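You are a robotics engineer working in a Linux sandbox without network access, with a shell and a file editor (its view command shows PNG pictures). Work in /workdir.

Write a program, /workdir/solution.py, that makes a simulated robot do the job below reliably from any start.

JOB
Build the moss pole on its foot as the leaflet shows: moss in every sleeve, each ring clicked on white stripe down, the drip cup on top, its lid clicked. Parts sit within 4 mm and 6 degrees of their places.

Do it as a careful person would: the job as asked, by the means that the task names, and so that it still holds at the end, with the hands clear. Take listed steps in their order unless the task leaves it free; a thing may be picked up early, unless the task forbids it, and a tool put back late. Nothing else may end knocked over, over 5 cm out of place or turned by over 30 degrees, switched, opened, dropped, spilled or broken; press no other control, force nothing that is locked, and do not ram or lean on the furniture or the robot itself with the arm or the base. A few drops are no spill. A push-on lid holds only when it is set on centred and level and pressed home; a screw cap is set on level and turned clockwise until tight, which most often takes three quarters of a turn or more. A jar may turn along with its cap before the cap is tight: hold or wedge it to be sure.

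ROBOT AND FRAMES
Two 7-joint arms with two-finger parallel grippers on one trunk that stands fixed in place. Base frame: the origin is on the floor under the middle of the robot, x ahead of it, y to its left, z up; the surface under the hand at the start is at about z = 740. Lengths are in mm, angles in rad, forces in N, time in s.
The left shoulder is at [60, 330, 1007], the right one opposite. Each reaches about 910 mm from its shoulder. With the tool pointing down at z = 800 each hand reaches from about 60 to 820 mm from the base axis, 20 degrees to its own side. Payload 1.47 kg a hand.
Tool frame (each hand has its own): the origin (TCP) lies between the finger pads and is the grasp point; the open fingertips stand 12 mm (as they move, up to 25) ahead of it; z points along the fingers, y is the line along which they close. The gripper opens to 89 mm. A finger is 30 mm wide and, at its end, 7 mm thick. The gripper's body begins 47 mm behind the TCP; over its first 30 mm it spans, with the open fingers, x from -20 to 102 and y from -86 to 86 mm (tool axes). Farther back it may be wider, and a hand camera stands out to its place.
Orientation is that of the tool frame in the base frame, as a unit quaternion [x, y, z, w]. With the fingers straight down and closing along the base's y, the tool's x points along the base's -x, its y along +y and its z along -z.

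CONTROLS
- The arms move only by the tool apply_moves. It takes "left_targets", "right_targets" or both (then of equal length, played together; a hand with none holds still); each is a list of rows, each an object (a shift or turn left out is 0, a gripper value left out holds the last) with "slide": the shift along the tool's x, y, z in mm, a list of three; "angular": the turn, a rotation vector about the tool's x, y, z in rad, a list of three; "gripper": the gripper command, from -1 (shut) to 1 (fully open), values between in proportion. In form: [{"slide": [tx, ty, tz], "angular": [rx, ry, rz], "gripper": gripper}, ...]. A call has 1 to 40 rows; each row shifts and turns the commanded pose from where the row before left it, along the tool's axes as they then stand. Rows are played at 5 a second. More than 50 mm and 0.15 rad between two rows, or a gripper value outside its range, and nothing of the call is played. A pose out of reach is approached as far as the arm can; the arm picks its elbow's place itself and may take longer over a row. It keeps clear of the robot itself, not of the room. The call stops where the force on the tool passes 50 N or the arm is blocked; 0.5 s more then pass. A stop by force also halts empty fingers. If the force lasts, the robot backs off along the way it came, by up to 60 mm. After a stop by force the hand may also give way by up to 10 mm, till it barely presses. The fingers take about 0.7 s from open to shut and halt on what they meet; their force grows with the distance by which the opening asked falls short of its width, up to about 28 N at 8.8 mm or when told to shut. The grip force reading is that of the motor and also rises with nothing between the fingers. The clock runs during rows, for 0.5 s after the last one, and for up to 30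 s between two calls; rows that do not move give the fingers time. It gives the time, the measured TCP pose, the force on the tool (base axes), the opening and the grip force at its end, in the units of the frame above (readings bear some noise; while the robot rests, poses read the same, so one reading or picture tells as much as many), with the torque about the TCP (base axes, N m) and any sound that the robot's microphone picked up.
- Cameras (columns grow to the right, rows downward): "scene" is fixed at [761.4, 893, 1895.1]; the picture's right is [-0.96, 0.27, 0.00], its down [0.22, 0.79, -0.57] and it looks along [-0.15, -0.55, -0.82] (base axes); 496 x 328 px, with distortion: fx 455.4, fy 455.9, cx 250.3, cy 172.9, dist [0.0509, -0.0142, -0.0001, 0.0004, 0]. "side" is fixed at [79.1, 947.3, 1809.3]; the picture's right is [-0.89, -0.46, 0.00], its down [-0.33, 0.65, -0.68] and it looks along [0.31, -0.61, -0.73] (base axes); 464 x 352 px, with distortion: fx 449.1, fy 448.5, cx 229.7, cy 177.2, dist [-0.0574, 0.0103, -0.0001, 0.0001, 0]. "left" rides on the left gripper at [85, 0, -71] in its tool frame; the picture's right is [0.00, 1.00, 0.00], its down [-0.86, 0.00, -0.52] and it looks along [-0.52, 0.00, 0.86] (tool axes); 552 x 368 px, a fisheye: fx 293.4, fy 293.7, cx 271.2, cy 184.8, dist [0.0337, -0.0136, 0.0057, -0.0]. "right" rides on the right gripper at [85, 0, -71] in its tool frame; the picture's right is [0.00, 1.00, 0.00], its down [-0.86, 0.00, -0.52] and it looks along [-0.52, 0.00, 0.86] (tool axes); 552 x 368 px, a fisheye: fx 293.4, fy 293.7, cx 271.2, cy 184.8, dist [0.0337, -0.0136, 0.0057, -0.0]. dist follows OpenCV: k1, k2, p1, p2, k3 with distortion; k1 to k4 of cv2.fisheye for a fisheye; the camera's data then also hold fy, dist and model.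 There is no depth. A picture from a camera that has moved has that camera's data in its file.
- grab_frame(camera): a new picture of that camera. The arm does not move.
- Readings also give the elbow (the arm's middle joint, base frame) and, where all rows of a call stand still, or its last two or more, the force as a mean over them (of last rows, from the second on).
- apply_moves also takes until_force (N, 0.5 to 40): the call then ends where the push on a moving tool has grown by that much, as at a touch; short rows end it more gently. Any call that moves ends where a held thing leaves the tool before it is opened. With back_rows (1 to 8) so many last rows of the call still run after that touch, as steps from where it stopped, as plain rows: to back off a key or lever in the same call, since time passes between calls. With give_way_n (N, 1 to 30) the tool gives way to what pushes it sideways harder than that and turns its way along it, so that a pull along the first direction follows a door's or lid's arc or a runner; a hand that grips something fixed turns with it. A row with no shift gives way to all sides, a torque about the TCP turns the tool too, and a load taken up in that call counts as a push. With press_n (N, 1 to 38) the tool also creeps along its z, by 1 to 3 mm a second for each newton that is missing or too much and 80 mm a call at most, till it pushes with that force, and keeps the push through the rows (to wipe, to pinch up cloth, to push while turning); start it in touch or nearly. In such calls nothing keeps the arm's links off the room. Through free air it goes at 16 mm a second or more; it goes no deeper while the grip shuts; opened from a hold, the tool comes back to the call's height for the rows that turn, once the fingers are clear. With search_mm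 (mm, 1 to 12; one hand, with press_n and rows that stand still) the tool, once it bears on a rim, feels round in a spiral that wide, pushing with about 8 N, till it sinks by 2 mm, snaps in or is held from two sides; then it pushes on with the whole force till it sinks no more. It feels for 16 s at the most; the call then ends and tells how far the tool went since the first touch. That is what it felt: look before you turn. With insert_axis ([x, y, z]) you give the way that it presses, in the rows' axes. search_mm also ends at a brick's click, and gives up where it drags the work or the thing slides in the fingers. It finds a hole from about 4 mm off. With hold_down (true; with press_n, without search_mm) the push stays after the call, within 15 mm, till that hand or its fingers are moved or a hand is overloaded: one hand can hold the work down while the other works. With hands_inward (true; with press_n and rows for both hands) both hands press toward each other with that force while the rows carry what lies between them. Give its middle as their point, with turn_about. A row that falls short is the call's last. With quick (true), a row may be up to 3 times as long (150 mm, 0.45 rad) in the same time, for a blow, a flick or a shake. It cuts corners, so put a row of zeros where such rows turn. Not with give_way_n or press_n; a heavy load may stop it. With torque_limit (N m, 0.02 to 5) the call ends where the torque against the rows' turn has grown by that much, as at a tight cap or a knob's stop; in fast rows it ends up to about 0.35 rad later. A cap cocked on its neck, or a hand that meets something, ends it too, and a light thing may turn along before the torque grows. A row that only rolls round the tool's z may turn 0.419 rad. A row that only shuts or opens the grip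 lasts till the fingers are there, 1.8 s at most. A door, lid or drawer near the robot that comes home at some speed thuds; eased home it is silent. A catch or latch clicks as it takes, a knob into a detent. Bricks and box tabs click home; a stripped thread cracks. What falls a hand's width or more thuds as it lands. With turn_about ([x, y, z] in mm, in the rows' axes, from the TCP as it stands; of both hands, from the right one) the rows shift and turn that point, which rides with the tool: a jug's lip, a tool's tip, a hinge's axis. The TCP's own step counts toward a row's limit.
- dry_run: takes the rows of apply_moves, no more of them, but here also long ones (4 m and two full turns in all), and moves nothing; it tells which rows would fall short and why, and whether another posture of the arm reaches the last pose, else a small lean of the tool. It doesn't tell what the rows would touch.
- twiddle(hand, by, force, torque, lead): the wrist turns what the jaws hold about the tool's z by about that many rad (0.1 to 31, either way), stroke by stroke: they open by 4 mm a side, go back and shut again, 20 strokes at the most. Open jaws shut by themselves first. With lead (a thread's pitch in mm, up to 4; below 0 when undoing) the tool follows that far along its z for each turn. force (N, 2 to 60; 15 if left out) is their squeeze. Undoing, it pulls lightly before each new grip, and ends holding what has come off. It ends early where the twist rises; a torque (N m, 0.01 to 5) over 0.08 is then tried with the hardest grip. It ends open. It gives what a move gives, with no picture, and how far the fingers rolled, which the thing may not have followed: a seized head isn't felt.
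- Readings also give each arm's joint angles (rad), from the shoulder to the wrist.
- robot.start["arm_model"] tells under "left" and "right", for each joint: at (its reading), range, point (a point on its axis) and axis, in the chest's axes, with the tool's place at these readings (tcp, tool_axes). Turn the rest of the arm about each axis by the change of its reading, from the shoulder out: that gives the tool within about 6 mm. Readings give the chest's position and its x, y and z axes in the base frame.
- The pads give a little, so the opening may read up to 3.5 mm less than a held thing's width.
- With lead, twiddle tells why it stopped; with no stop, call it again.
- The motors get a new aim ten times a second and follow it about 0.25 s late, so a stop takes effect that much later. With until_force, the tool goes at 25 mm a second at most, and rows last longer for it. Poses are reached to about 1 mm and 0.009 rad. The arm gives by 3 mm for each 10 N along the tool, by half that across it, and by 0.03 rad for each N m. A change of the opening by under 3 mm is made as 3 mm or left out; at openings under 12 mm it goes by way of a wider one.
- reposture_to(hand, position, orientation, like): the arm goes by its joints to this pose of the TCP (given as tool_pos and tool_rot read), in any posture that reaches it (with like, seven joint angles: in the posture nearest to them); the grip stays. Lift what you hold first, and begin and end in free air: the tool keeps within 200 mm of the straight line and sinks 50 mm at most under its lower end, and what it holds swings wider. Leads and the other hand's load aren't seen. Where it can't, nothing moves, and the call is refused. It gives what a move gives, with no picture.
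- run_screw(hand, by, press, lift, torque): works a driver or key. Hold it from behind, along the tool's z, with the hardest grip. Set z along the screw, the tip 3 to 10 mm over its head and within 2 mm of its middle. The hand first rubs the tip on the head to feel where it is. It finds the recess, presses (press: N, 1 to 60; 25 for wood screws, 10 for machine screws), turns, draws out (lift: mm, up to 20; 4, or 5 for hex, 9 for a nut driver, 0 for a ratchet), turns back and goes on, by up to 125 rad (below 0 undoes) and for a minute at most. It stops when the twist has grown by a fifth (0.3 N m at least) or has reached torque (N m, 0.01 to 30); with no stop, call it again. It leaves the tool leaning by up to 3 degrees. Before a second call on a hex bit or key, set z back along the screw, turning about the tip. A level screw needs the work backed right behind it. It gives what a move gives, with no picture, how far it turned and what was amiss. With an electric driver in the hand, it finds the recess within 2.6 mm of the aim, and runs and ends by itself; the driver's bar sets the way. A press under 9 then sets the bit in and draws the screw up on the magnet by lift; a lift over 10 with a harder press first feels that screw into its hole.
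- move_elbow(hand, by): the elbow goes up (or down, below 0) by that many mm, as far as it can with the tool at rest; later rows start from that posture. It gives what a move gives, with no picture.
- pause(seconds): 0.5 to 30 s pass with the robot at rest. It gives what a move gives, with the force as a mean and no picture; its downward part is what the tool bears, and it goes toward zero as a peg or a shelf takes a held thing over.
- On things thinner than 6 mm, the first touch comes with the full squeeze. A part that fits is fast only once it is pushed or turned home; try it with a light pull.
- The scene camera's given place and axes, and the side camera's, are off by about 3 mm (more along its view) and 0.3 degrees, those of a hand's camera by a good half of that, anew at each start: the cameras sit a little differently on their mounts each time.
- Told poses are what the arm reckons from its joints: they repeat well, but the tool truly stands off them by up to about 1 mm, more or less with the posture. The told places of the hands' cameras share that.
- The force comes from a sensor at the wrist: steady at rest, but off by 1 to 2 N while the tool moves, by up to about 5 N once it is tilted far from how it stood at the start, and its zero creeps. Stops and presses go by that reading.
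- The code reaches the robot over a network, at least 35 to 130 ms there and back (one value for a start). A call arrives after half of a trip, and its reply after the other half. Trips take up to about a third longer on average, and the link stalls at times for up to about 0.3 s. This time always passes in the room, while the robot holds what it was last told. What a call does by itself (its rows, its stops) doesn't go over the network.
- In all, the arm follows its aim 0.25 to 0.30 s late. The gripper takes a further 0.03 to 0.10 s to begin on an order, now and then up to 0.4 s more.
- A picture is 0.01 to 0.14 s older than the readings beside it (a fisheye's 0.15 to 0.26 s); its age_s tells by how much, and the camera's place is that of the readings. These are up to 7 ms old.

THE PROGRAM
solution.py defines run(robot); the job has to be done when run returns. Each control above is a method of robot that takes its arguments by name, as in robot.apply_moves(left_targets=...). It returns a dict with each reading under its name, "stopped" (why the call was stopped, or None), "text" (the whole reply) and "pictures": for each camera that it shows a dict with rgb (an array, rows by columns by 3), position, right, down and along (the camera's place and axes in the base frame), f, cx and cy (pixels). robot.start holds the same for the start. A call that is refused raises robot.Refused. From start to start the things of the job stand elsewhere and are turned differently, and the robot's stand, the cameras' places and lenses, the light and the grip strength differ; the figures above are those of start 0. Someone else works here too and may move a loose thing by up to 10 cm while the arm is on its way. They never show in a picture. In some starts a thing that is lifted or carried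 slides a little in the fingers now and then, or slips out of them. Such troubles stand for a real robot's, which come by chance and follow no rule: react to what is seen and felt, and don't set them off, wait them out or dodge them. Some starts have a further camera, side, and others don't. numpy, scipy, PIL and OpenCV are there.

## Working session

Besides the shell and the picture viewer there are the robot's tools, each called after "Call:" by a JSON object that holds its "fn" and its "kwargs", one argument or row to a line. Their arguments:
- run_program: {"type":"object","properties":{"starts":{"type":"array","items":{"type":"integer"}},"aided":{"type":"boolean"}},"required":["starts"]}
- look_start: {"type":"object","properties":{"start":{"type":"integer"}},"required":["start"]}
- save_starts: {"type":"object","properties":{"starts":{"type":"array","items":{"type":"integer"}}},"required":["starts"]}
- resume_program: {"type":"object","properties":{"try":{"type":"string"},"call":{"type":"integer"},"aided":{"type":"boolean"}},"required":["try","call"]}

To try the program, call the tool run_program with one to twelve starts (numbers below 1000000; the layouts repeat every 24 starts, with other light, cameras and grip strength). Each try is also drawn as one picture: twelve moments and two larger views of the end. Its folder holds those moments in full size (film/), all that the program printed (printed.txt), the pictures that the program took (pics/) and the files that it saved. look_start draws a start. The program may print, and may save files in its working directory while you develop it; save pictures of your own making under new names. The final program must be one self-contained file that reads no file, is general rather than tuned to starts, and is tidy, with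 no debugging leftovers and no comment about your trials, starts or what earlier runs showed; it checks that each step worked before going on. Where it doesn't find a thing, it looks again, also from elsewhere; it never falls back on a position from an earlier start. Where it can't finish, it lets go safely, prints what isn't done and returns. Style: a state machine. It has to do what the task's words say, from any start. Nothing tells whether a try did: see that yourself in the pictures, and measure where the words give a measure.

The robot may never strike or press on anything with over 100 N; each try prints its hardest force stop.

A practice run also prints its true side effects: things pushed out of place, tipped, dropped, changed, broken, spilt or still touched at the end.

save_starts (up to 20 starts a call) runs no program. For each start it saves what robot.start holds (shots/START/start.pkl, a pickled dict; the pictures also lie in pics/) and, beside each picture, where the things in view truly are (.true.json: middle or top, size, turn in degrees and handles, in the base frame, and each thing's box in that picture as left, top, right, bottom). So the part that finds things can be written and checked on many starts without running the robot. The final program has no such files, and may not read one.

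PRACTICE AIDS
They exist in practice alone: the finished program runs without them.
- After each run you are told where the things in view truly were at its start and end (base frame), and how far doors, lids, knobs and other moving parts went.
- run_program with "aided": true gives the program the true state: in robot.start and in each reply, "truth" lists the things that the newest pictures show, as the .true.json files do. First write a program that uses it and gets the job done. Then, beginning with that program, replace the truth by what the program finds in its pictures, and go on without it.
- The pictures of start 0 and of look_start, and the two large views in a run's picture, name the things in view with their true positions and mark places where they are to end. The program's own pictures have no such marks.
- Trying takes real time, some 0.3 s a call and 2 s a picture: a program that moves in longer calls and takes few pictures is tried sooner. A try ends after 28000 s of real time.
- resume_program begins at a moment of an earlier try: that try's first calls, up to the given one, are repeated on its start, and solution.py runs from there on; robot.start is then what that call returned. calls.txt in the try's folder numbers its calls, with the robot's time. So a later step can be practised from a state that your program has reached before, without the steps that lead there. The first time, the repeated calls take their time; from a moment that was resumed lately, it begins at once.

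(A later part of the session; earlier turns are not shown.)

```bash
cd /workdir; cat src/c_vision* src/d_scene*
```

```text
# --------------------------------------------------------------------------------------------
# Seeing
# --------------------------------------------------------------------------------------------

def ramp(value, zero, one):
    return np.clip((value - zero) / (one - zero), 0.0, 1.0)


def box(xs, ys, zs):
    return np.array([(x, y, z) for x in xs for y in ys for z in zs], float)


def gripper_hulls(opening):
    """Convex pieces of the gripper that its own camera sees, in the tool frame."""
    tip, hulls = fingertip(opening), [box((-22, 22), (-55, -20, 20, 55), (-42, -50))]
    for side in (-1, 1):
        pad = opening / 2 + np.array([0.0, 7.0, 13.0, 30.0])
        hulls.append(box((-15, 15), side * pad[:2], tip - np.array([0, 20, 42])))
        hulls.append(box((-10, 10), side * pad[1:3], tip - np.array([8, 42])))
        hulls.append(np.vstack([box((-15, 15), side * (pad[0] + [2, 19]), [tip - 40]),
                                box((-15, 15), side * (pad[0] + [-12, 36]), [tip - 62])]))
    return hulls


class View:
    """One picture of a hand camera, with its geometry and the colours of the kit marked."""

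    def __init__(self, picture, tool, opening, correction=0.0):
        self.correction = correction  # of the camera's told place, along the tool
        self.eye = picture["position"] + correction * tool[:3, 2]
        self.axes = np.column_stack([picture["right"], picture["down"], picture["along"]])
        self.focal = np.array([picture["f"], picture.get("fy", picture["f"])])
        self.centre = np.array([picture["cx"], picture["cy"]]) - 0.5
        self.bend = np.append(picture["dist"][3::-1], 1.0)
        self.light = ((np.asarray(picture["rgb"], np.float32)[..., :3] / 255 + 0.055) / 1.055) ** 2.4
        self.shape = self.light.shape[:2]
        red, green, blue = cv2.split(np.log(cv2.GaussianBlur(self.light, (0, 0), 0.7) + 0.002))
        self.tones = np.dstack([red - green, blue - green, green])
        self.burnt_red, self.burnt = red > -0.03, (red > -0.03) & (green > -0.03)
        self.blocked = self.mask([placed(tool, hull) for hull in gripper_hulls(opening)], grow=4)
        self.hints, self.marks, self.evidence = {}, {}, {}
        self.pale = self.wood = self.wood_hue = None

    def project(self, points):
        local = (points - self.eye) @ self.axes
        off = np.maximum(np.hypot(local[..., 0], local[..., 1]), 1e-9)
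        angle = np.minimum(np.arctan2(off, local[..., 2]), 1.5)
        radius = angle * np.polyval(self.bend, angle ** 2)
        return self.centre + self.focal * local[..., :2] * (radius / off)[..., None]

    def rays(self, pixels):
        flat = (pixels - self.centre) / self.focal
        radius = np.maximum(np.linalg.norm(flat, axis=-1, keepdims=True), 1e-9)
        angles = np.linspace(0, 1.5, 151)
        angle = np.interp(radius, angles * np.polyval(self.bend, angles ** 2), angles)
        return np.concatenate([flat / radius * np.sin(angle), np.cos(angle)], -1) @ self.axes.T

    def in_line(self, point, height):
        """The point at that height on the line of sight through a point."""
        return self.eye + (point - self.eye) * (height - self.eye[2]) / (point[2] - self.eye[2])

    @staticmethod
    def sample(image, pixels, beyond=0.0):
        """Values of an image at a two-dimensional array of pixels."""
        return cv2.remap(np.asarray(image, np.float32), pixels.astype(np.float32), None,
                         cv2.INTER_LINEAR, borderValue=(beyond,) * 4)

    def polygon(self, hull):
        return cv2.convexHull(self.project(hull).astype(np.float32))

    def mask(self, hulls, grow=0):
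        image = np.zeros(self.shape, np.uint8)
        for hull in hulls:
            if np.max(unit(hull - self.eye) @ self.axes[:, 2]) > 0.4:
                cv2.fillConvexPoly(image, np.round(self.polygon(hull) * 16).astype(np.int32), 1, shift=4)
        return cv2.dilate(image, np.ones((2 * grow + 1,) * 2, np.uint8)) > 0

    def parts_mask(self, parts, grow=0):
        return self.mask([hull for part in parts for hull in part.hulls()], grow)

    def block_balls(self, centres, radii):
        """Marks what is hidden behind these balls."""
        outward = circle(12)[:, :2]
        self.blocked |= self.mask([centre + radius * outward @ across(unit(centre - self.eye))
                                   for centre, radius in zip(centres, radii)])

    def ground(self, height):
        """Where every fourth pixel of every fourth row looks at a level plane."""
        rows, columns = (np.arange(0, size, 4) for size in self.shape)
        rays = self.rays(np.dstack(np.meshgrid(columns, rows)))
        return self.eye + rays * (height - self.eye[2]) / np.minimum(rays[..., 2:], -0.05)

    def block_solid(self, distance, in_front=()):
        """Marks where a thing on the table is seen, given by the distance from it and the parts before it."""
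        heights = np.arange(TABLE_Z + 10, min(self.eye[2], TABLE_Z + 280), 30)
        hit = np.any([distance(self.ground(height)) < 0 for height in heights], axis=0)
        hit = cv2.resize(hit.astype(np.uint8), self.shape[::-1]) > 0
        self.blocked |= hit & ~self.parts_mask(in_front, grow=20)

    def tones_against(self, board_tone):
        """How each pixel differs from the board. A burnt-out pixel counts as wood unless it is yellow."""
        red, blue, light = cv2.split(self.tones - board_tone.astype(np.float32))
        lost = np.maximum(blue, 0) * self.burnt
        woody = self.burnt_red & ~(self.burnt & (blue < -0.15))
        red, blue, light = red - lost, blue - lost, light + lost
        return np.where(woody, np.maximum(red, -0.64 * blue), red), blue, light

    def board_tone(self, board, parts, expected):
        """The colour of the board in this picture; the expected one where too little of it is seen."""
        bare = (board.outside(self.ground(BOARD_Z)) < -8) & ~(self.blocked | self.parts_mask(parts))[::4, ::4]
        tones = np.dstack(self.tones_against(expected))[::4, ::4][bare]
        if len(tones) < 200:
            return expected
        return expected + np.median(tones[tones[:, 2] >= np.percentile(tones[:, 2], 60)], axis=0)

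    def classify(self, board_tone):
        """Sorts the pixels by how their colour differs from the board's.

        For each kind of part, a hint falls off at its outline, a mark says that a pixel has its
        colour, and the evidence is 1 on it, -1 on bare wood and near 0 on other things.
        """
        red, blue, light = self.tones_against(board_tone)
        warm, green = 0.54 * red - 0.84 * blue, -0.84 * red - 0.54 * blue
        lit, plain = ramp(light, -4.4, -3.6), ramp(green, 0.35, 0.2)
        self.hints = {
            FOOT: ramp(warm, 0.0, -0.3) * plain * ramp(light, -3.2, -2.4),
            SLEEVE: ramp(light, -1.2, -2.8) * (1 - ramp(green, 0.3, 0.6) * lit),
            MOSS: ramp(green, 0.04, 0.3) * ramp(red, -0.4, -0.2) * ramp(blue, -0.1, -0.3) * lit,
            RING: ramp(red, 0.0, -0.28) * ramp(green, 0.1, 0.35) * ramp(blue, 0.7, 0.4),
            CUP: ramp(warm, 0.25, -0.3) * plain * ramp(light, -2.6, -1.6),
            LID: ramp(blue, 0.35, 0.75) * ramp(red, -0.35, -0.75),
        }
        self.marks = {kind: hint > 0.5 for kind, hint in self.hints.items()}
        self.marks[FOOT] &= light < -0.45
        self.marks[RING] &= ramp(red, -0.2, -0.65) * ramp(green, 0.25, 0.6) > 0.5
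        self.marks[CUP] = (self.hints[CUP] > 0.6) & (cv2.blur(1.0 * self.burnt_red, (3, 3)) < 0.1)
        self.pale = (np.abs(green) < 0.14) & (np.abs(warm - 0.05) < 0.17) & (light > -0.7)
        self.wood = (np.abs(green) < 0.14) & (warm > -0.08) & (light > -2.0)
        self.wood_hue = ramp(warm, -0.1, 0.1) * ramp(light, -3.6, -2.8)
        gap = int(10 * self.focal[0] / max(self.eye[2] - BOARD_Z - 50, 100)) | 1
        brush = cv2.getStructuringElement(cv2.MORPH_ELLIPSE, (gap, gap))
        for kind, mark in self.marks.items():
            filled = cv2.morphologyEx((mark & ~self.blocked).astype(np.uint8), cv2.MORPH_CLOSE, brush)
            outlines = cv2.findContours(filled, cv2.RETR_EXTERNAL, cv2.CHAIN_APPROX_SIMPLE)[0]
            cv2.drawContours(filled, outlines, -1, 1, cv2.FILLED)
            against = np.where(self.wood & ((warm > 0.3) | (kind is not CUP)), -1.0, -0.3)
            against[self.burnt & (kind is CUP)] = 0.25
            self.evidence[kind] = np.where(filled > 0, 1.0, against)

    def hidden(self, part, others):
        """Where the robot or a nearer part covers the picture."""
        reach = np.linalg.norm(part.middle - self.eye)
        nearer = [other for other in others if np.linalg.norm(other.middle - self.eye) < reach]
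        return self.blocked | self.parts_mask(nearer, grow=2)

    def agreement(self, part, others):
        """The share of a part that is in view, and the mean evidence for it there.

        A glancing look counts for nothing.
        """
        hulls = part.hulls(part.coloured_pieces(self.eye))
        seen = self.mask(hulls) & ~self.hidden(part, others)
        if seen.sum() < 40 or unit(self.eye - part.middle)[2] < 0.4:
            return 0.0, 0.0
        whole = cv2.contourArea(self.polygon(np.vstack(hulls)))
        return seen.sum() / whole, self.evidence[part.kind][seen].mean()

    def unexplained(self, part, others):
        """The share of a part's picture that has its colour and lies on none of the others."""
        own, taken = self.parts_mask([part]), self.parts_mask(others)
        return np.sum(own & ~taken & ~self.blocked & (self.evidence[part.kind] > 0)) / max(own.sum(), 40)

    def coloured_share(self, part, others):
        """How much of a sleeve's floor, or of a ring's upper wall, has the part's colour."""
        outward = circle(36) @ part.frame[:3, :3].T
        if part.kind is SLEEVE:
            points = np.vstack([part.at(1) + radius * outward for radius in (6, 10, 14, 18)])
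            facing = np.full(len(points), abs(unit(self.eye - part.base) @ part.axis))
            colour = 1 - self.wood_hue
        else:
            points = part.at(part.kind.height - STRIPE_TOP / 2 - 0.5) + part.kind.radius * outward
            facing = np.sum(unit(self.eye - points) * outward, axis=1)
            colour = self.marks[RING]
        if np.sum(facing > 0.32) < 4:
            return None
        pixels = self.project(points[facing > 0.32])[None]
        seen = self.sample(self.hidden(part, others), pixels, beyond=1.0) < 0.1
        return self.sample(colour, pixels)[seen].mean() if seen.mean() > 0.5 else None

    def find_edges(self, hint, pixels, normals, reach):
        """Looks along the normals for where a hint ends. Returns the offsets and the contrasts."""
        offsets = np.arange(-reach - 4.0, reach + 4.1, 0.5)
        line = pixels[:, None] + offsets[:, None] * normals[:, None]
        beside = normals[:, None, ::-1] * [1, -1]
        hints = sum(self.sample(hint, line + k * beside) for k in (-1.5, 0, 1.5)) / 3
        colours = sum(self.sample(self.light, line + k * beside) for k in (-1.5, 0, 1.5)) / 3

        def fall(values):
            smooth = cv2.blur(values, (4, 1))
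            return smooth[:, 4:-12] - smooth[:, 13:-3]

        contrast, rows = fall(hints), np.arange(len(pixels))
        best = np.argmax(contrast * (1 - 0.4 * (offsets[8:-8] / reach) ** 2), axis=1)
        change = np.einsum("nsc,nc->ns", colours, unit(fall(colours)[rows, best]))
        slope = change[:, :-2] - change[:, 2:]
        near = best[:, None] + 7 + np.arange(-4, 5)
        peak = near[rows, np.argmax(slope[rows[:, None], near], axis=1)]
        before, at, after = (slope[rows, peak + k] for k in (-1, 0, 1))
        fine = np.clip(0.5 * (after - before) / np.maximum(2 * at - before - after, 1e-6), -1, 1)
        return offsets[peak + 1] + 0.5 * fine, contrast[rows, best]

    def image_normals(self, points, tangents, outwards):
        pixels = self.project(points)
        normals = unit((self.project(points + 0.1 * tangents) - pixels)[:, ::-1] * [1, -1])
        facing = np.sum((self.project(points + 0.1 * outwards) - pixels) * normals, axis=1)
        return pixels, normals * np.sign(facing)[:, None]

    def outline(self, part, hidden):
        """The visible edges of a part, in groups: points, pixels, outward normals and their hint."""
        frame, pieces = part.frame, part.coloured_pieces(self.eye)
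        eye = (self.eye - part.base) @ frame[:3, :3]
        masks = [self.mask([hull]) for hull in part.hulls(pieces)] if len(pieces) > 1 else []
        edges = [(rim_of(np.array(piece, float), eye), self.hints[part.kind], masks[:k] + masks[k + 1:])
                 for k, piece in enumerate(pieces)]
        if part.kind is RING:
            edges.append((ring_hole(eye), self.hints[RING], []))
        if part.kind is CUP and eye[2] > CUP.height + 10:
            edges.append((hole_edge(CUP_MOUTH, CUP.height), self.tones[..., 2] / 3, []))
        for (points, tangents, outwards), hint, own in edges:
            shown = (points[:, 2] > part.sunk + 1) | (part.sunk == 0)
            if shown.any():
                points = placed(frame, points[shown])
                directions = [direction[shown] @ frame[:3, :3].T for direction in (tangents, outwards)]
                pixels, normals = self.image_normals(points, *directions)
                covered = np.any([hidden] + own, axis=0)
                free = self.sample(covered, (pixels + 2 * normals)[None], beyond=1.0)[0] < 0.1
                if free.sum() > 2:
                    yield points[free], pixels[free], normals[free], hint


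def hole_edge(radius, height):
    """Points, tangents and inward directions along the edge of a round hole."""
    outward = circle(44)
    return np.array([radius * outward + height * UP, np.cross(UP, outward), -outward])


def ring_hole(eye):
    """The near edge of the hole in a ring's shelf, as far as the ring's wall lets it be seen."""
    shelf, rim = (RING_SHELF[1], RING.height) if eye[2] > RING.height / 2 else (RING_SHELF[0], 0.0)
    points, _, inward = edge = hole_edge(RING_HOLE, shelf)
    at_rim = points + (eye - points) * (rim - shelf) / (eye[2] - shelf + 1e-6)
    return edge[:, (inward @ eye < 0) & (np.hypot(at_rim[:, 0], at_rim[:, 1]) < 23)]


def rim_of(profile, eye):
    """Points, tangents and outward directions where a convex round solid turns away from the eye."""
    azimuth, off = np.arctan2(eye[1], eye[0]), max(np.hypot(eye[0], eye[1]), 1e-6)
    slants = unit(np.diff(profile, axis=0))
    normals = np.vstack([[0, -1], slants[:, ::-1] * [1, -1], [0, 1]])
    anchors = np.vstack([profile[0], profile])
    points, tangents = [], []
    for index, (radius, height) in enumerate(profile):
        angles = np.linspace(0, 2 * np.pi, int(2 * radius) + 4, endpoint=False)
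        facing = [normals[k, 0] * (off * np.cos(angles) - anchors[k, 0])
                  + normals[k, 1] * (eye[2] - anchors[k, 1]) > 0 for k in (index, index + 1)]
        angles = angles[facing[0] != facing[1]] + azimuth
< truncated lines 267-334 >
...--------------------------------------------------------------------------
# What is on the table
# --------------------------------------------------------------------------------------------

CELL = 4.0
GROUND = np.dstack([*np.meshgrid(np.arange(120, 920, CELL), np.arange(-760, 760, CELL))])
GOOD_FIT, FAIR_FIT = 0.75, 0.55


def ground_at(height):
    return np.dstack([GROUND, np.broadcast_to(height, GROUND.shape[:2])])


def top_view(views, images, hidden, height):
    """The mean of the views' images on a level plane, cell by cell; 0 where no view sees it."""
    total = weight = 0.0
    for view, image, covered in zip(views, images, hidden):
        pixels = view.project(ground_at(height))
        total = total + view.sample(image * ~covered, pixels)
        weight = weight + view.sample(~covered, pixels)
    return total / np.maximum(weight, 1.0)


def stencil(length, width=None, yaw=0.0, reach=None):
    """An averaging kernel over the cells: a disc of that diameter, or a turned rectangle."""
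    count = int((reach or length) / CELL)
    steps = CELL * np.arange(-count, count + 1)
    cells = np.dstack(np.meshgrid(steps, steps)) @ turn(UP, yaw)[:2, :2]
    if width is None:
        inside = np.linalg.norm(cells, axis=2) <= length / 2
    else:
        inside = np.all(np.abs(cells) <= [length / 2, width / 2], axis=2)
    return (inside / inside.sum()).astype(np.float32)


def blob_scores(layer, length, width=None, yaws=(0.0,)):
    """How well a disc, or a rectangle at each yaw, is filled while its surroundings are not."""
    scores = []
    for yaw in yaws:
        inner, gap, outer = (stencil(length + more, width and width + more, yaw, length)
                             for more in (-4, 12, 36))
        around = (outer > 0) & (gap == 0)
        crowded = cv2.filter2D(np.maximum(layer, 0), -1, (around / around.sum()).astype(np.float32))
        scores.append(cv2.filter2D(layer, -1, inner) - 1.5 * np.maximum(crowded - 0.2, 0))
    return np.array(scores)


def peaks(score, least, count):
    """The cells where a score is highest in its neighbourhood, best first."""
    score = cv2.GaussianBlur(score, (0, 0), 1.0)
    cells = np.argwhere((score >= cv2.dilate(score, np.ones((7, 7), np.uint8))) & (score > least))
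    return sorted(map(tuple, cells), key=lambda cell: -score[cell])[:count]


def find_board(views):
    """The rectangle of the board's size that takes in the most pale wood, or None."""
    parts = [np.any([view.marks[kind] for kind in (SLEEVE, MOSS, RING, LID)], axis=0) for view in views]
    pale = top_view(views, [2.0 * view.pale - 1 for view in views],
                    [view.blocked | covered for view, covered in zip(views, parts)], BOARD_Z)
    best = 0.25, None
    for yaw in np.radians(np.arange(-10, 10.1, 0.5)):
        kernel = stencil(BOARD_SIZE[1] + 1, BOARD_SIZE[0] + 1, yaw + np.pi / 2)
        score = cv2.filter2D(pale, -1, kernel, borderType=cv2.BORDER_CONSTANT)
        cell = np.unravel_index(np.argmax(score), score.shape)
        if score[cell] > best[0]:
            best = score[cell], Board(GROUND[cell], turn(UP, yaw)[:2, :2])
    return best[1]


def find_open_table(views, board):
    """For each cell, how far it is from anything large that stands on the table or was not seen."""
    hidden = [view.blocked | view.burnt for view in views]
    wood = top_view(views, [1.0 * view.wood for view in views], hidden, TABLE_Z)
    clear = ((wood > 0.5) | (board.outside(GROUND) < 30)).astype(np.uint8)
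    clear = cv2.morphologyEx(clear, cv2.MORPH_OPEN, np.ones((5, 5), np.uint8))
    clear = cv2.morphologyEx(clear, cv2.MORPH_CLOSE, (stencil(110, reach=56) > 0).astype(np.uint8))
    return CELL * cv2.distanceTransform(np.pad(clear, 1), cv2.DIST_L2, 5)[1:-1, 1:-1]


def wrong_way_up(part, views, others):
    """Above 0 where a sleeve's floor or a ring's stripe is seen at the part's top end."""
    if part.kind not in (SLEEVE, RING):
        return 0.0
    doubts = [0.0]
    for view in views:
        shares = [view.coloured_share(end, others) for end in (part, part.flipped())]
        if None not in shares:
            doubts.append(shares[1] - shares[0])
    return max(doubts) + min(doubts)


class Scene:
    """The board, the loose parts on and beside it, and the pole as far as it is built."""

    def __init__(self, board):
        self.board, self.loose, self.pole = board, [], []
        self.in_hand = None
        self.open_table = np.full(GROUND.shape[:2], 1000.0)

    @property
    def parts(self):
        return self.loose + self.pole

    @property
    def steps_left(self):
        return STEPS[max(len(self.pole) - 1, 0):]

    @property
    def socket(self):
        """The part of the pole that takes the next one."""
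        return self.pole[-2] if self.pole[-1].kind is MOSS else self.pole[-1]

    def next_place(self):
        """The next part where it is to end."""
        kind = self.steps_left[0]
        sunk = 0.0 if kind is RING else kind.sink
        return Part(kind, self.socket.top - kind.sink * UP, sunk=sunk)

    def others(self, part):
        return [other for other in self.parts if other is not part and other.sunk < other.kind.height]

    def missing(self, kind):
        """How many parts of a kind are still to be found."""
        found = sum(part.kind is kind for part in self.loose) + (self.in_hand is kind)
        return self.steps_left.count(kind) - found

    @property
    def unfound(self):
        return sum(self.missing(kind) for kind in set(STEPS))

    def leaflet_distance(self, points):
        """How far points are from what stands beyond the board: the leaflet, leaning back, or the like."""
        cells = np.round((points[..., 1::-1] - GROUND[0, 0, ::-1]) / CELL).astype(int)
        cells = np.clip(cells, 0, np.array(self.open_table.shape) - 1)
        above = 0.59 * (points[..., 2] - TABLE_Z) - 0.81 * (self.board.beyond(points) - 30)
        return np.maximum(above, self.open_table[cells[..., 0], cells[..., 1]] - 12)

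    def move_pole(self, shift):
        self.pole = [part.moved(pose(shift)) for part in self.pole]

    def nearest(self, part):
        """The loose part that is most likely this one."""
        alike = [other for other in self.loose if other.kind is part.kind]
        return min(alike, key=lambda other: np.linalg.norm(other.middle - part.middle), default=None)

    def rests(self, part):
        """Poses near this one in which it can rest: standing, lying or leaning over the board's edge."""
        board, radius, half = self.board, part.kind.radius, part.kind.height / 2
        outside, way_up = board.outside(part.middle), np.sign(part.axis[2])
        if part.lying:
            return [part.laid(part.heading).resting(TABLE_Z if outside > 0 else BOARD_Z)]
        standing, poses = part.centred(part.middle, way_up * UP), []
        if -4 < outside < radius + 6:
            lean = np.arctan2(BOARD_Z - TABLE_Z, max(outside, 3) + radius - 0.3 * half - 1)
            axis = np.cos(lean) * UP + np.sin(lean) * board.outward(part.middle)
            poses.append(part.centred(part.middle, way_up * axis).resting(TABLE_Z))
        if not 5 < outside < radius - 4:
            poses.append(standing.resting(BOARD_Z if outside < radius / 2 else TABLE_Z))
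        return poses

    def rested(self, part):
        return max(self.rests(part), key=lambda rest: rest.axis @ part.axis)

    def settle(self, guess, views, others):
        """Fits a loose part; it rests on the board or table unless the pictures speak against it."""
        steady = (angle_between(guess.axis, self.rested(guess).axis) < 0.1
                  and not -20 < self.board.outside(guess.middle) < 35)
        free, free_quality = fit(guess, views, others, slack=(20, 20, 4, 0.04 if steady else 0.25))
        rests = [rest.moved(pose(np.clip(free.middle[2] - rest.middle[2], -6, 6) * UP))
                 for rest in self.rests(free)]
        rested, quality = max((fit(rest, views, others, slack=(10, 10, 2, 0.02), reaches=(5, 3, 3))
                               for rest in rests), key=lambda result: result[1])
        return (self.rested(rested), quality) if quality > free_quality - 0.2 else (free, free_quality)

    def identify(self, guess, views, others):
        """Fits a loose part; where there is doubt, also the other way up or lying another way."""
        part, quality = self.settle(guess, views, others)
        doubt = wrong_way_up(part, views, others)
        if part.kind in (FOOT, MOSS) or (quality > GOOD_FIT and doubt < 0.1 and not part.lying):
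            return part, quality
        rivals = [part.flipped()]
        if part.lying:
            count = 2 if part.kind is SLEEVE else 6
            rivals = [self.rested(part.laid(part.heading + 2 * np.pi * k / count)) for k in range(1, count)]
        results = [(quality - doubt + (0.03 if part.lying else 0.15), part, quality)]
        for rival in rivals:
            other, other_quality = self.settle(rival, views, others)
            results.append((other_quality - wrong_way_up(other, views, others), other, other_quality))
        return max(results, key=lambda result: result[0])[1:]

    def guesses(self, kind, views, known, margin, fallen):
        """Poses in which a part would cover its colour where no known part explains the pictures."""
        hidden = [view.blocked | view.parts_mask(known, grow=1) for view in views]
        evidence, level = [view.evidence[kind] for view in views], self.board.level(GROUND)
        region = (self.board.outside(GROUND) < margin) & (self.open_table > 0)

        def cover(height, *shape):
            return blob_scores(top_view(views, evidence, hidden, level + height), *shape) * region

        heights = {FOOT: (5,), LID: (9,), RING: (14, 26)}.get(kind, np.linspace(4, kind.height - 4, 4))
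        score = np.mean([cover(height, 2 * kind.radius)[0] for height in heights], axis=0)
        found = [Part(kind, ground_at(level)[cell]) for cell in peaks(score, 0.2, 6)]
        if fallen:
            yaws = np.linspace(0, np.pi, 12, endpoint=False)
            scores = cover(kind.radius, kind.height, 2 * kind.radius, yaws)
            for cell in peaks(scores.max(axis=0), 0.3, 4):
                heading = yaws[np.argmax(scores[(slice(None), *cell)])]
                if (GROUND[cell] - self.board.middle) @ [np.cos(heading), np.sin(heading)] < 0:
                    heading += np.pi
                found.append(self.rested(Part(kind, ground_at(level)[cell]).laid(heading)))
        return found

    def search(self, kind, views, known, least, margin=170.0, fallen=False):
        """Parts of a kind that the views show besides the known ones, best first."""
        results = []
        for guess in self.guesses(kind, views, known, margin, fallen):
            part, quality = self.identify(guess, views, known)
            shares, support = np.array([view.agreement(part, known) for view in views]).T
            if quality > least and shares.max() > 0.4 and np.average(support, weights=shares) > 0.3:
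                results.append((quality + 0.3 * np.average(support, weights=shares), part))
        found = []
        for _, part in sorted(results, key=lambda result: -result[0]):
            apart = all(other.distance(part.middle) > 0.6 * part.kind.radius for other in known + found)
            if apart and any(view.unexplained(part, known + found) > 0.4 for view in views):
                found.append(part)
        return found

    def find_missing(self, views, margin=170.0):
        """Adds the loose parts that the views show: first the plain ones, then the hard ones."""
        for least, fallen in ((GOOD_FIT, False), (FAIR_FIT, True)):
            for kind in (SLEEVE, MOSS, RING, LID, CUP):
                if self.missing(kind) > 0:
                    found = self.search(kind, views, self.parts, least, margin, fallen)
                    self.loose += found[:self.missing(kind)]

    def find_foot(self, views):
        """Finds the foot and moves the pole to it. Tells whether it was seen."""
        feet = self.search(FOOT, views, [], FAIR_FIT)
        if feet and self.pole:
            self.move_pole((feet[0].base - self.pole[0].base) * [1, 1, 0])
        self.pole = self.pole or [self.rested(replace(foot, axis=UP)) for foot in feet[:1]]
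        return bool(feet)

    def find_on_pole(self, part, view):
        """A part of the pole as a view shows it near its place, upright or cocked; or None."""
        cocked = [replace(part, base=part.at(4), axis=unit(UP + 0.17 * side)) for side in circle(6)]
        best = None, 0.45
        for guess in [part] + cocked + [part.moved(pose(7 * side)) for side in circle(4)]:
            found = fit(guess, [view], self.others(part), slack=(8, 8, 2, 0.05 if guess in cocked else 0.02))
            best = max(best, found, key=lambda result: result[1])
            if best[1] > GOOD_FIT:
                break
        return best[0]

    def centre_on_foot(self, view):
        """Moves the pole to where a view shows its foot, if it does so clearly."""
        foot = self.pole[0]
        seen, quality = fit(foot, [view], self.others(foot) + [self.next_place()], slack=(8, 8, 2, 0.01))
        if quality > 0.85:
            self.move_pole(view.in_line(seen.base, foot.base[2]) - foot.base)

    def find_seated(self, view):
        """Whether a view shows the next part on the pole, and how far the pole's top is out of line."""
        place = self.next_place()
        if place.kind is MOSS:
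            sleeve = self.find_on_pole(self.socket, view) or self.socket
            seen = Part(MOSS, sleeve.at(SLEEVE.height - MOSS.sink), sleeve.axis, sunk=MOSS.height - 4)
            share, support = view.agreement(seen, self.loose)
            return share > 0.5 and support > 0.4, view.in_line(seen.top, place.top[2]) - place.top
        seen = self.find_on_pole(place, view)
        if seen is None or not seen.is_near(place, aside=14, above=9, turned=0.4):
            return False, np.zeros(3)
        return True, view.in_line(seen.top, place.top[2]) - place.top

    def update(self, view, wanted=None):
        """Drops the parts that a view shows to be gone, refits the near ones and finds the missing."""
        share, support = view.agreement(self.pole[0], self.others(self.pole[0]))
        if share > 0.3 and support < 0.3:
            self.find_foot([view])
        for part in list(self.loose):
            share, support = view.agreement(part, self.others(part))
            near = wanted is not None and wanted.distance(part.middle) < 90
            if share < 0.6 or (support > 0.25 and not near):
                continue
            self.loose.remove(part)
            better, quality = self.identify(part, [view], self.others(None))
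            if quality > (FAIR_FIT if part is wanted else GOOD_FIT):
                self.loose.append(better)
            elif support > -0.1 and part is not wanted:
                self.loose.append(part)
        self.find_missing([view])
```

```bash
cd /workdir; cat src/b_arm* src/e_hand*; cat /tmp/sv.txt
```

```text
# --------------------------------------------------------------------------------------------
# The arms
# --------------------------------------------------------------------------------------------

class Arm:
    """Kinematics of one arm. Its methods work on stacks of postures and poses."""

    def __init__(self, start, hand):
        model = start["arm_model"][hand]
        chest = pose(start["chest position"], np.array(start["chest axes"]).T)
        self.at = np.array(model["at"])
        self.low, self.high = np.array(model["range"]).T
        self.points = placed(chest, np.array(model["point"]))
        self.axes = unit(np.array(model["axis"]) @ chest[:3, :3].T)
        self.tool = chest @ pose(model["tcp"], np.array(model["tool_axes"]).T)
        self.shoulder = self.points[1]
        self.outward = np.sign(self.shoulder[1])

    def links(self, q):
        """For each link, the rigid motion away from the model's reference posture."""
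        change = (q - self.at)[:, :, None, None]
        skew = np.cross(np.eye(3)[None], self.axes[:, None, :])
        turns = np.eye(3) + np.sin(change) * skew + (1 - np.cos(change)) * (skew @ skew)
        moves = np.tile(np.eye(4), (len(q), 7, 1, 1))
        moves[:, :, :3, :3] = turns
        moves[:, :, :3, 3] = self.points - np.einsum("kjab,jb->kja", turns, self.points)
        for joint in range(1, 7):
            moves[:, joint] = moves[:, joint - 1] @ moves[:, joint]
        return moves

    def tools(self, q):
        return self.links(q)[:, 6] @ self.tool

    def step_towards(self, q, goals, elbow_out=None):
        """One damped Newton step; returns the change of the joints and what was amiss (mm)."""
        moves = self.links(q)
        tools = moves[:, 6] @ self.tool
        axes = np.einsum("kjab,jb->kja", moves[:, :, :3, :3], self.axes)
        points = np.einsum("kjab,jb->kja", moves[:, :, :3, :3], self.points) + moves[:, :, :3, 3]
        twist = Rotation.from_matrix(goals[:, :3, :3] @ tools[:, :3, :3].transpose(0, 2, 1))
        error = [goals[:, :3, 3] - tools[:, :3, 3], LEVER * twist.as_rotvec()]
        slope = [np.cross(axes, tools[:, None, :3, 3] - points), LEVER * axes]
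        if elbow_out is not None:
            side = self.outward * unit(np.cross(UP, goals[:, :3, 3] - self.shoulder))
            error.append((elbow_out - np.sum((points[:, 3] - self.shoulder) * side, 1))[:, None])
            swing = np.cross(axes, points[:, None, 3] - points) @ side[:, :, None]
            swing[:, 3:] = 0
            slope.append(swing)
        error, slope = np.concatenate(error, 1), np.concatenate(slope, 2)
        amiss = np.linalg.norm(error, axis=1)
        damping = (10 + 0.1 * amiss ** 2)[:, None, None] * np.eye(7)
        change = np.linalg.solve(slope @ slope.transpose(0, 2, 1) + damping, slope @ error[:, :, None])
        return change[:, :, 0], amiss

    def follow(self, q, goals, steps=4, margin=0.12):
        """Where the joints go when the tool slides to the goals, and whether it gets there."""
        for _ in range(steps):
            q = q + self.step_towards(q, goals)[0]
        return q, (self.step_towards(q, goals)[1] < 2.0) & self.within_range(q, margin)

    def solve(self, goals, elbow_out, wrist_over):
        """Elbow-up postures for the goals, with the elbow so many mm outward of its plane.

        With wrist_over the forearm is rolled half round, which reaches nearer to the shoulder.
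        """
        reach = goals[:, :3, 3] - self.shoulder
        q = np.tile([0.0, -0.3, 0.0, 2.0, 0.0, 1.2, 0.0], (len(goals), 1))
        q[:, 1] = np.where(np.linalg.norm(reach, axis=1) > 520, 0.4, -0.4)
        q[:, 0] = np.arctan2(reach[:, 1], reach[:, 0]) * self.axes[0, 2]
        q[wrist_over, 4:6] = np.pi, -1.2
        facing = np.einsum("kab,ka->kb", self.tools(q)[:, :3, :3], goals[:, :3, 1])
        roll = np.sign(self.axes[6] @ self.tool[:3, 2])
        q[:, 6] = roll * np.arctan2(-facing[:, 0], facing[:, 1])
        for _ in range(22):
            change, amiss = self.step_towards(q, goals, elbow_out)
            q = q + change
        q[:, [0, 2, 4, 6]] = (q[:, [0, 2, 4, 6]] + np.pi) % (2 * np.pi) - np.pi
        return q, (amiss < 2.0) & self.within_range(q)

    def within_range(self, q, margin=0.12):
        inside = np.all((q > self.low + margin) & (q < self.high - margin), axis=1)
        return inside & (q[:, 3] > 0.53 + margin)

    def strain(self, q):
        """The seconds that it is worth to keep so far from the joints' ends and from full stretch."""
        room = np.minimum(q - self.low, self.high - q).min(axis=1)
        return 3 * ramp(room, 0.45, 0.12) ** 2 + 3 * ramp(q[:, 3], 2.3, 2.7)


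class Hand:
    """One arm with its gripper and camera: the commands to it and what it last reported."""

    def __init__(self, robot, name):
        self.robot, self.name, self.arm = robot, name, Arm(robot.start, name)
        self.held = None  # the part in its fingers, in the tool frame
        self.held_width = 0.0
        self.corrections = []  # estimates of how far ahead of its told place the camera sits
        self.board_tone = np.array([0.21, -0.34, -0.84])  # the board's colour to its camera
        self.clicks = 0  # heard since the last part clicked; a pop takes one back
        self.read(robot.start)
        self.aim = self.tool  # the commanded pose

    def read(self, reply):
        def own(key):
            return np.array(reply[f"{self.name}_{key}"], float)

        self.tool = pose(own("tool_pos"), Rotation.from_quat(own("tool_rot")).as_matrix())
        self.joints, self.opening = own("joint angles"), float(own("grip_width"))
        self.stopped = reply.get("stopped")
        for line in reply.get("text", "").splitlines():
            if line.startswith("heard"):
                self.clicks += line.count("snap") + line.count("click") - line.count("pop")

    @property
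    def correction(self):
        return float(np.median(self.corrections or [0.0]))

    def calibrate(self, view, seen, known):
        """Learns the camera's place from a part of known height; tells how much too high the view is."""
        self.corrections.append(np.clip(view.correction + seen.middle[2] - known.middle[2], -8, 8))
        return self.correction - view.correction

    @property
    def dazzle(self):
        """From 0 to 1, how far the camera burns the board out."""
        return ramp(self.board_tone[2], -0.15, 0.15)

    @property
    def load(self):
        """The held part where it is now, as a list."""
        return [self.held.moved(self.tool)] if self.held else []

    @property
    def lost_load(self):
        return self.held is not None and self.opening < self.held_width - 8

    @property
    def fits_on_pole(self):
        """Whether the held part can be put on the pole without the fingers touching that."""
        held, tip = self.held, fingertip(self.held_width)
        lowest = min((np.array([x, 0, tip]) - held.base) @ held.axis for x in (-15, 15))
        return lowest > held.kind.finger_floor - held.kind.leeway and angle_between(held.axis, -UP) < 0.6

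    def play(self, rows, **options):
        """Plays rows; tells whether they all ran."""
        for first in range(0, len(rows), 40):
            targets = {f"{self.name}_targets": rows[first:first + 40]}
            try:
                self.read(self.robot.apply_moves(**targets, **options))
            except self.robot.Refused as refusal:
                self.stopped = str(refusal)
            if self.stopped:
                self.aim = self.tool
                return False
        return True

    def slide(self, *legs, opening=None, **options):
        """Moves the tool in straight lines; each leg is a pose and the length of a row in mm."""
        rows = []
        for goal, step in legs:
            shift = goal[:3, 3] - self.aim[:3, 3]
            twist = Rotation.from_matrix(self.aim[:3, :3].T @ goal[:3, :3]).as_rotvec()
            count = int(max(np.linalg.norm(shift) / step, np.linalg.norm(twist) / 0.1)) + 1
            for index in range(count):
                axes = self.aim[:3, :3] @ turn(twist, index / count)
                rows.append({"slide": (shift @ axes / count).tolist(), "angular": (twist / count).tolist()})
            self.aim = goal
        if opening is not None:
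            rows[0]["gripper"] = 2 * opening / FULL_OPENING - 1
        return self.play(rows, **options)

    def rise(self, height, opening=None):
        return self.slide((shifted(self.aim, height * UP), 25), opening=opening)

    def grip(self, opening):
        self.play([{"gripper": 2 * opening / FULL_OPENING - 1}])

    def reposture(self, joints):
        """Goes by the joints to a posture; tells whether it got there."""
        goal = self.arm.tools(joints[None])[0]
        try:
            self.read(self.robot.reposture_to(
                hand=self.name, position=goal[:3, 3].tolist(), like=joints.tolist(),
                orientation=Rotation.from_matrix(goal[:3, :3]).as_quat().tolist()))
        except self.robot.Refused:
            return False
        self.aim = self.tool if self.stopped else goal
        return not self.stopped

    def rest(self):
        self.read(self.robot.pause(seconds=0.5))

    def look(self):
        self.rest()
        picture = self.robot.grab_frame(camera=self.name)["pictures"][self.name]
        return View(picture, self.tool, self.opening, self.correction)


0 4.4s worst 1.8 (moss axis [0.04 1.   0.  ])
1 4.0s worst 5.0 
2 3.7s worst 2.3 
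3 3.8s worst 4.9 
4 4.0s worst 5.1 (moss axis [-0.04  1.    0.  ])
5 4.4s worst 3.3 
6 3.9s worst 4.6 
7 4.1s worst 2.2 
8 3.7s worst 2.1 
9 4.0s worst 2.4 (moss axis [0. 1. 0.])
10 3.8s worst 3.0 
11 3.9s worst 2.6 
12 3.8s worst 2.6 
13 3.5s worst 4.3 
14 4.5s worst 3.0 (sleeve axis [-0.01  1.    0.  ])
15 3.8s worst 2.2 
```

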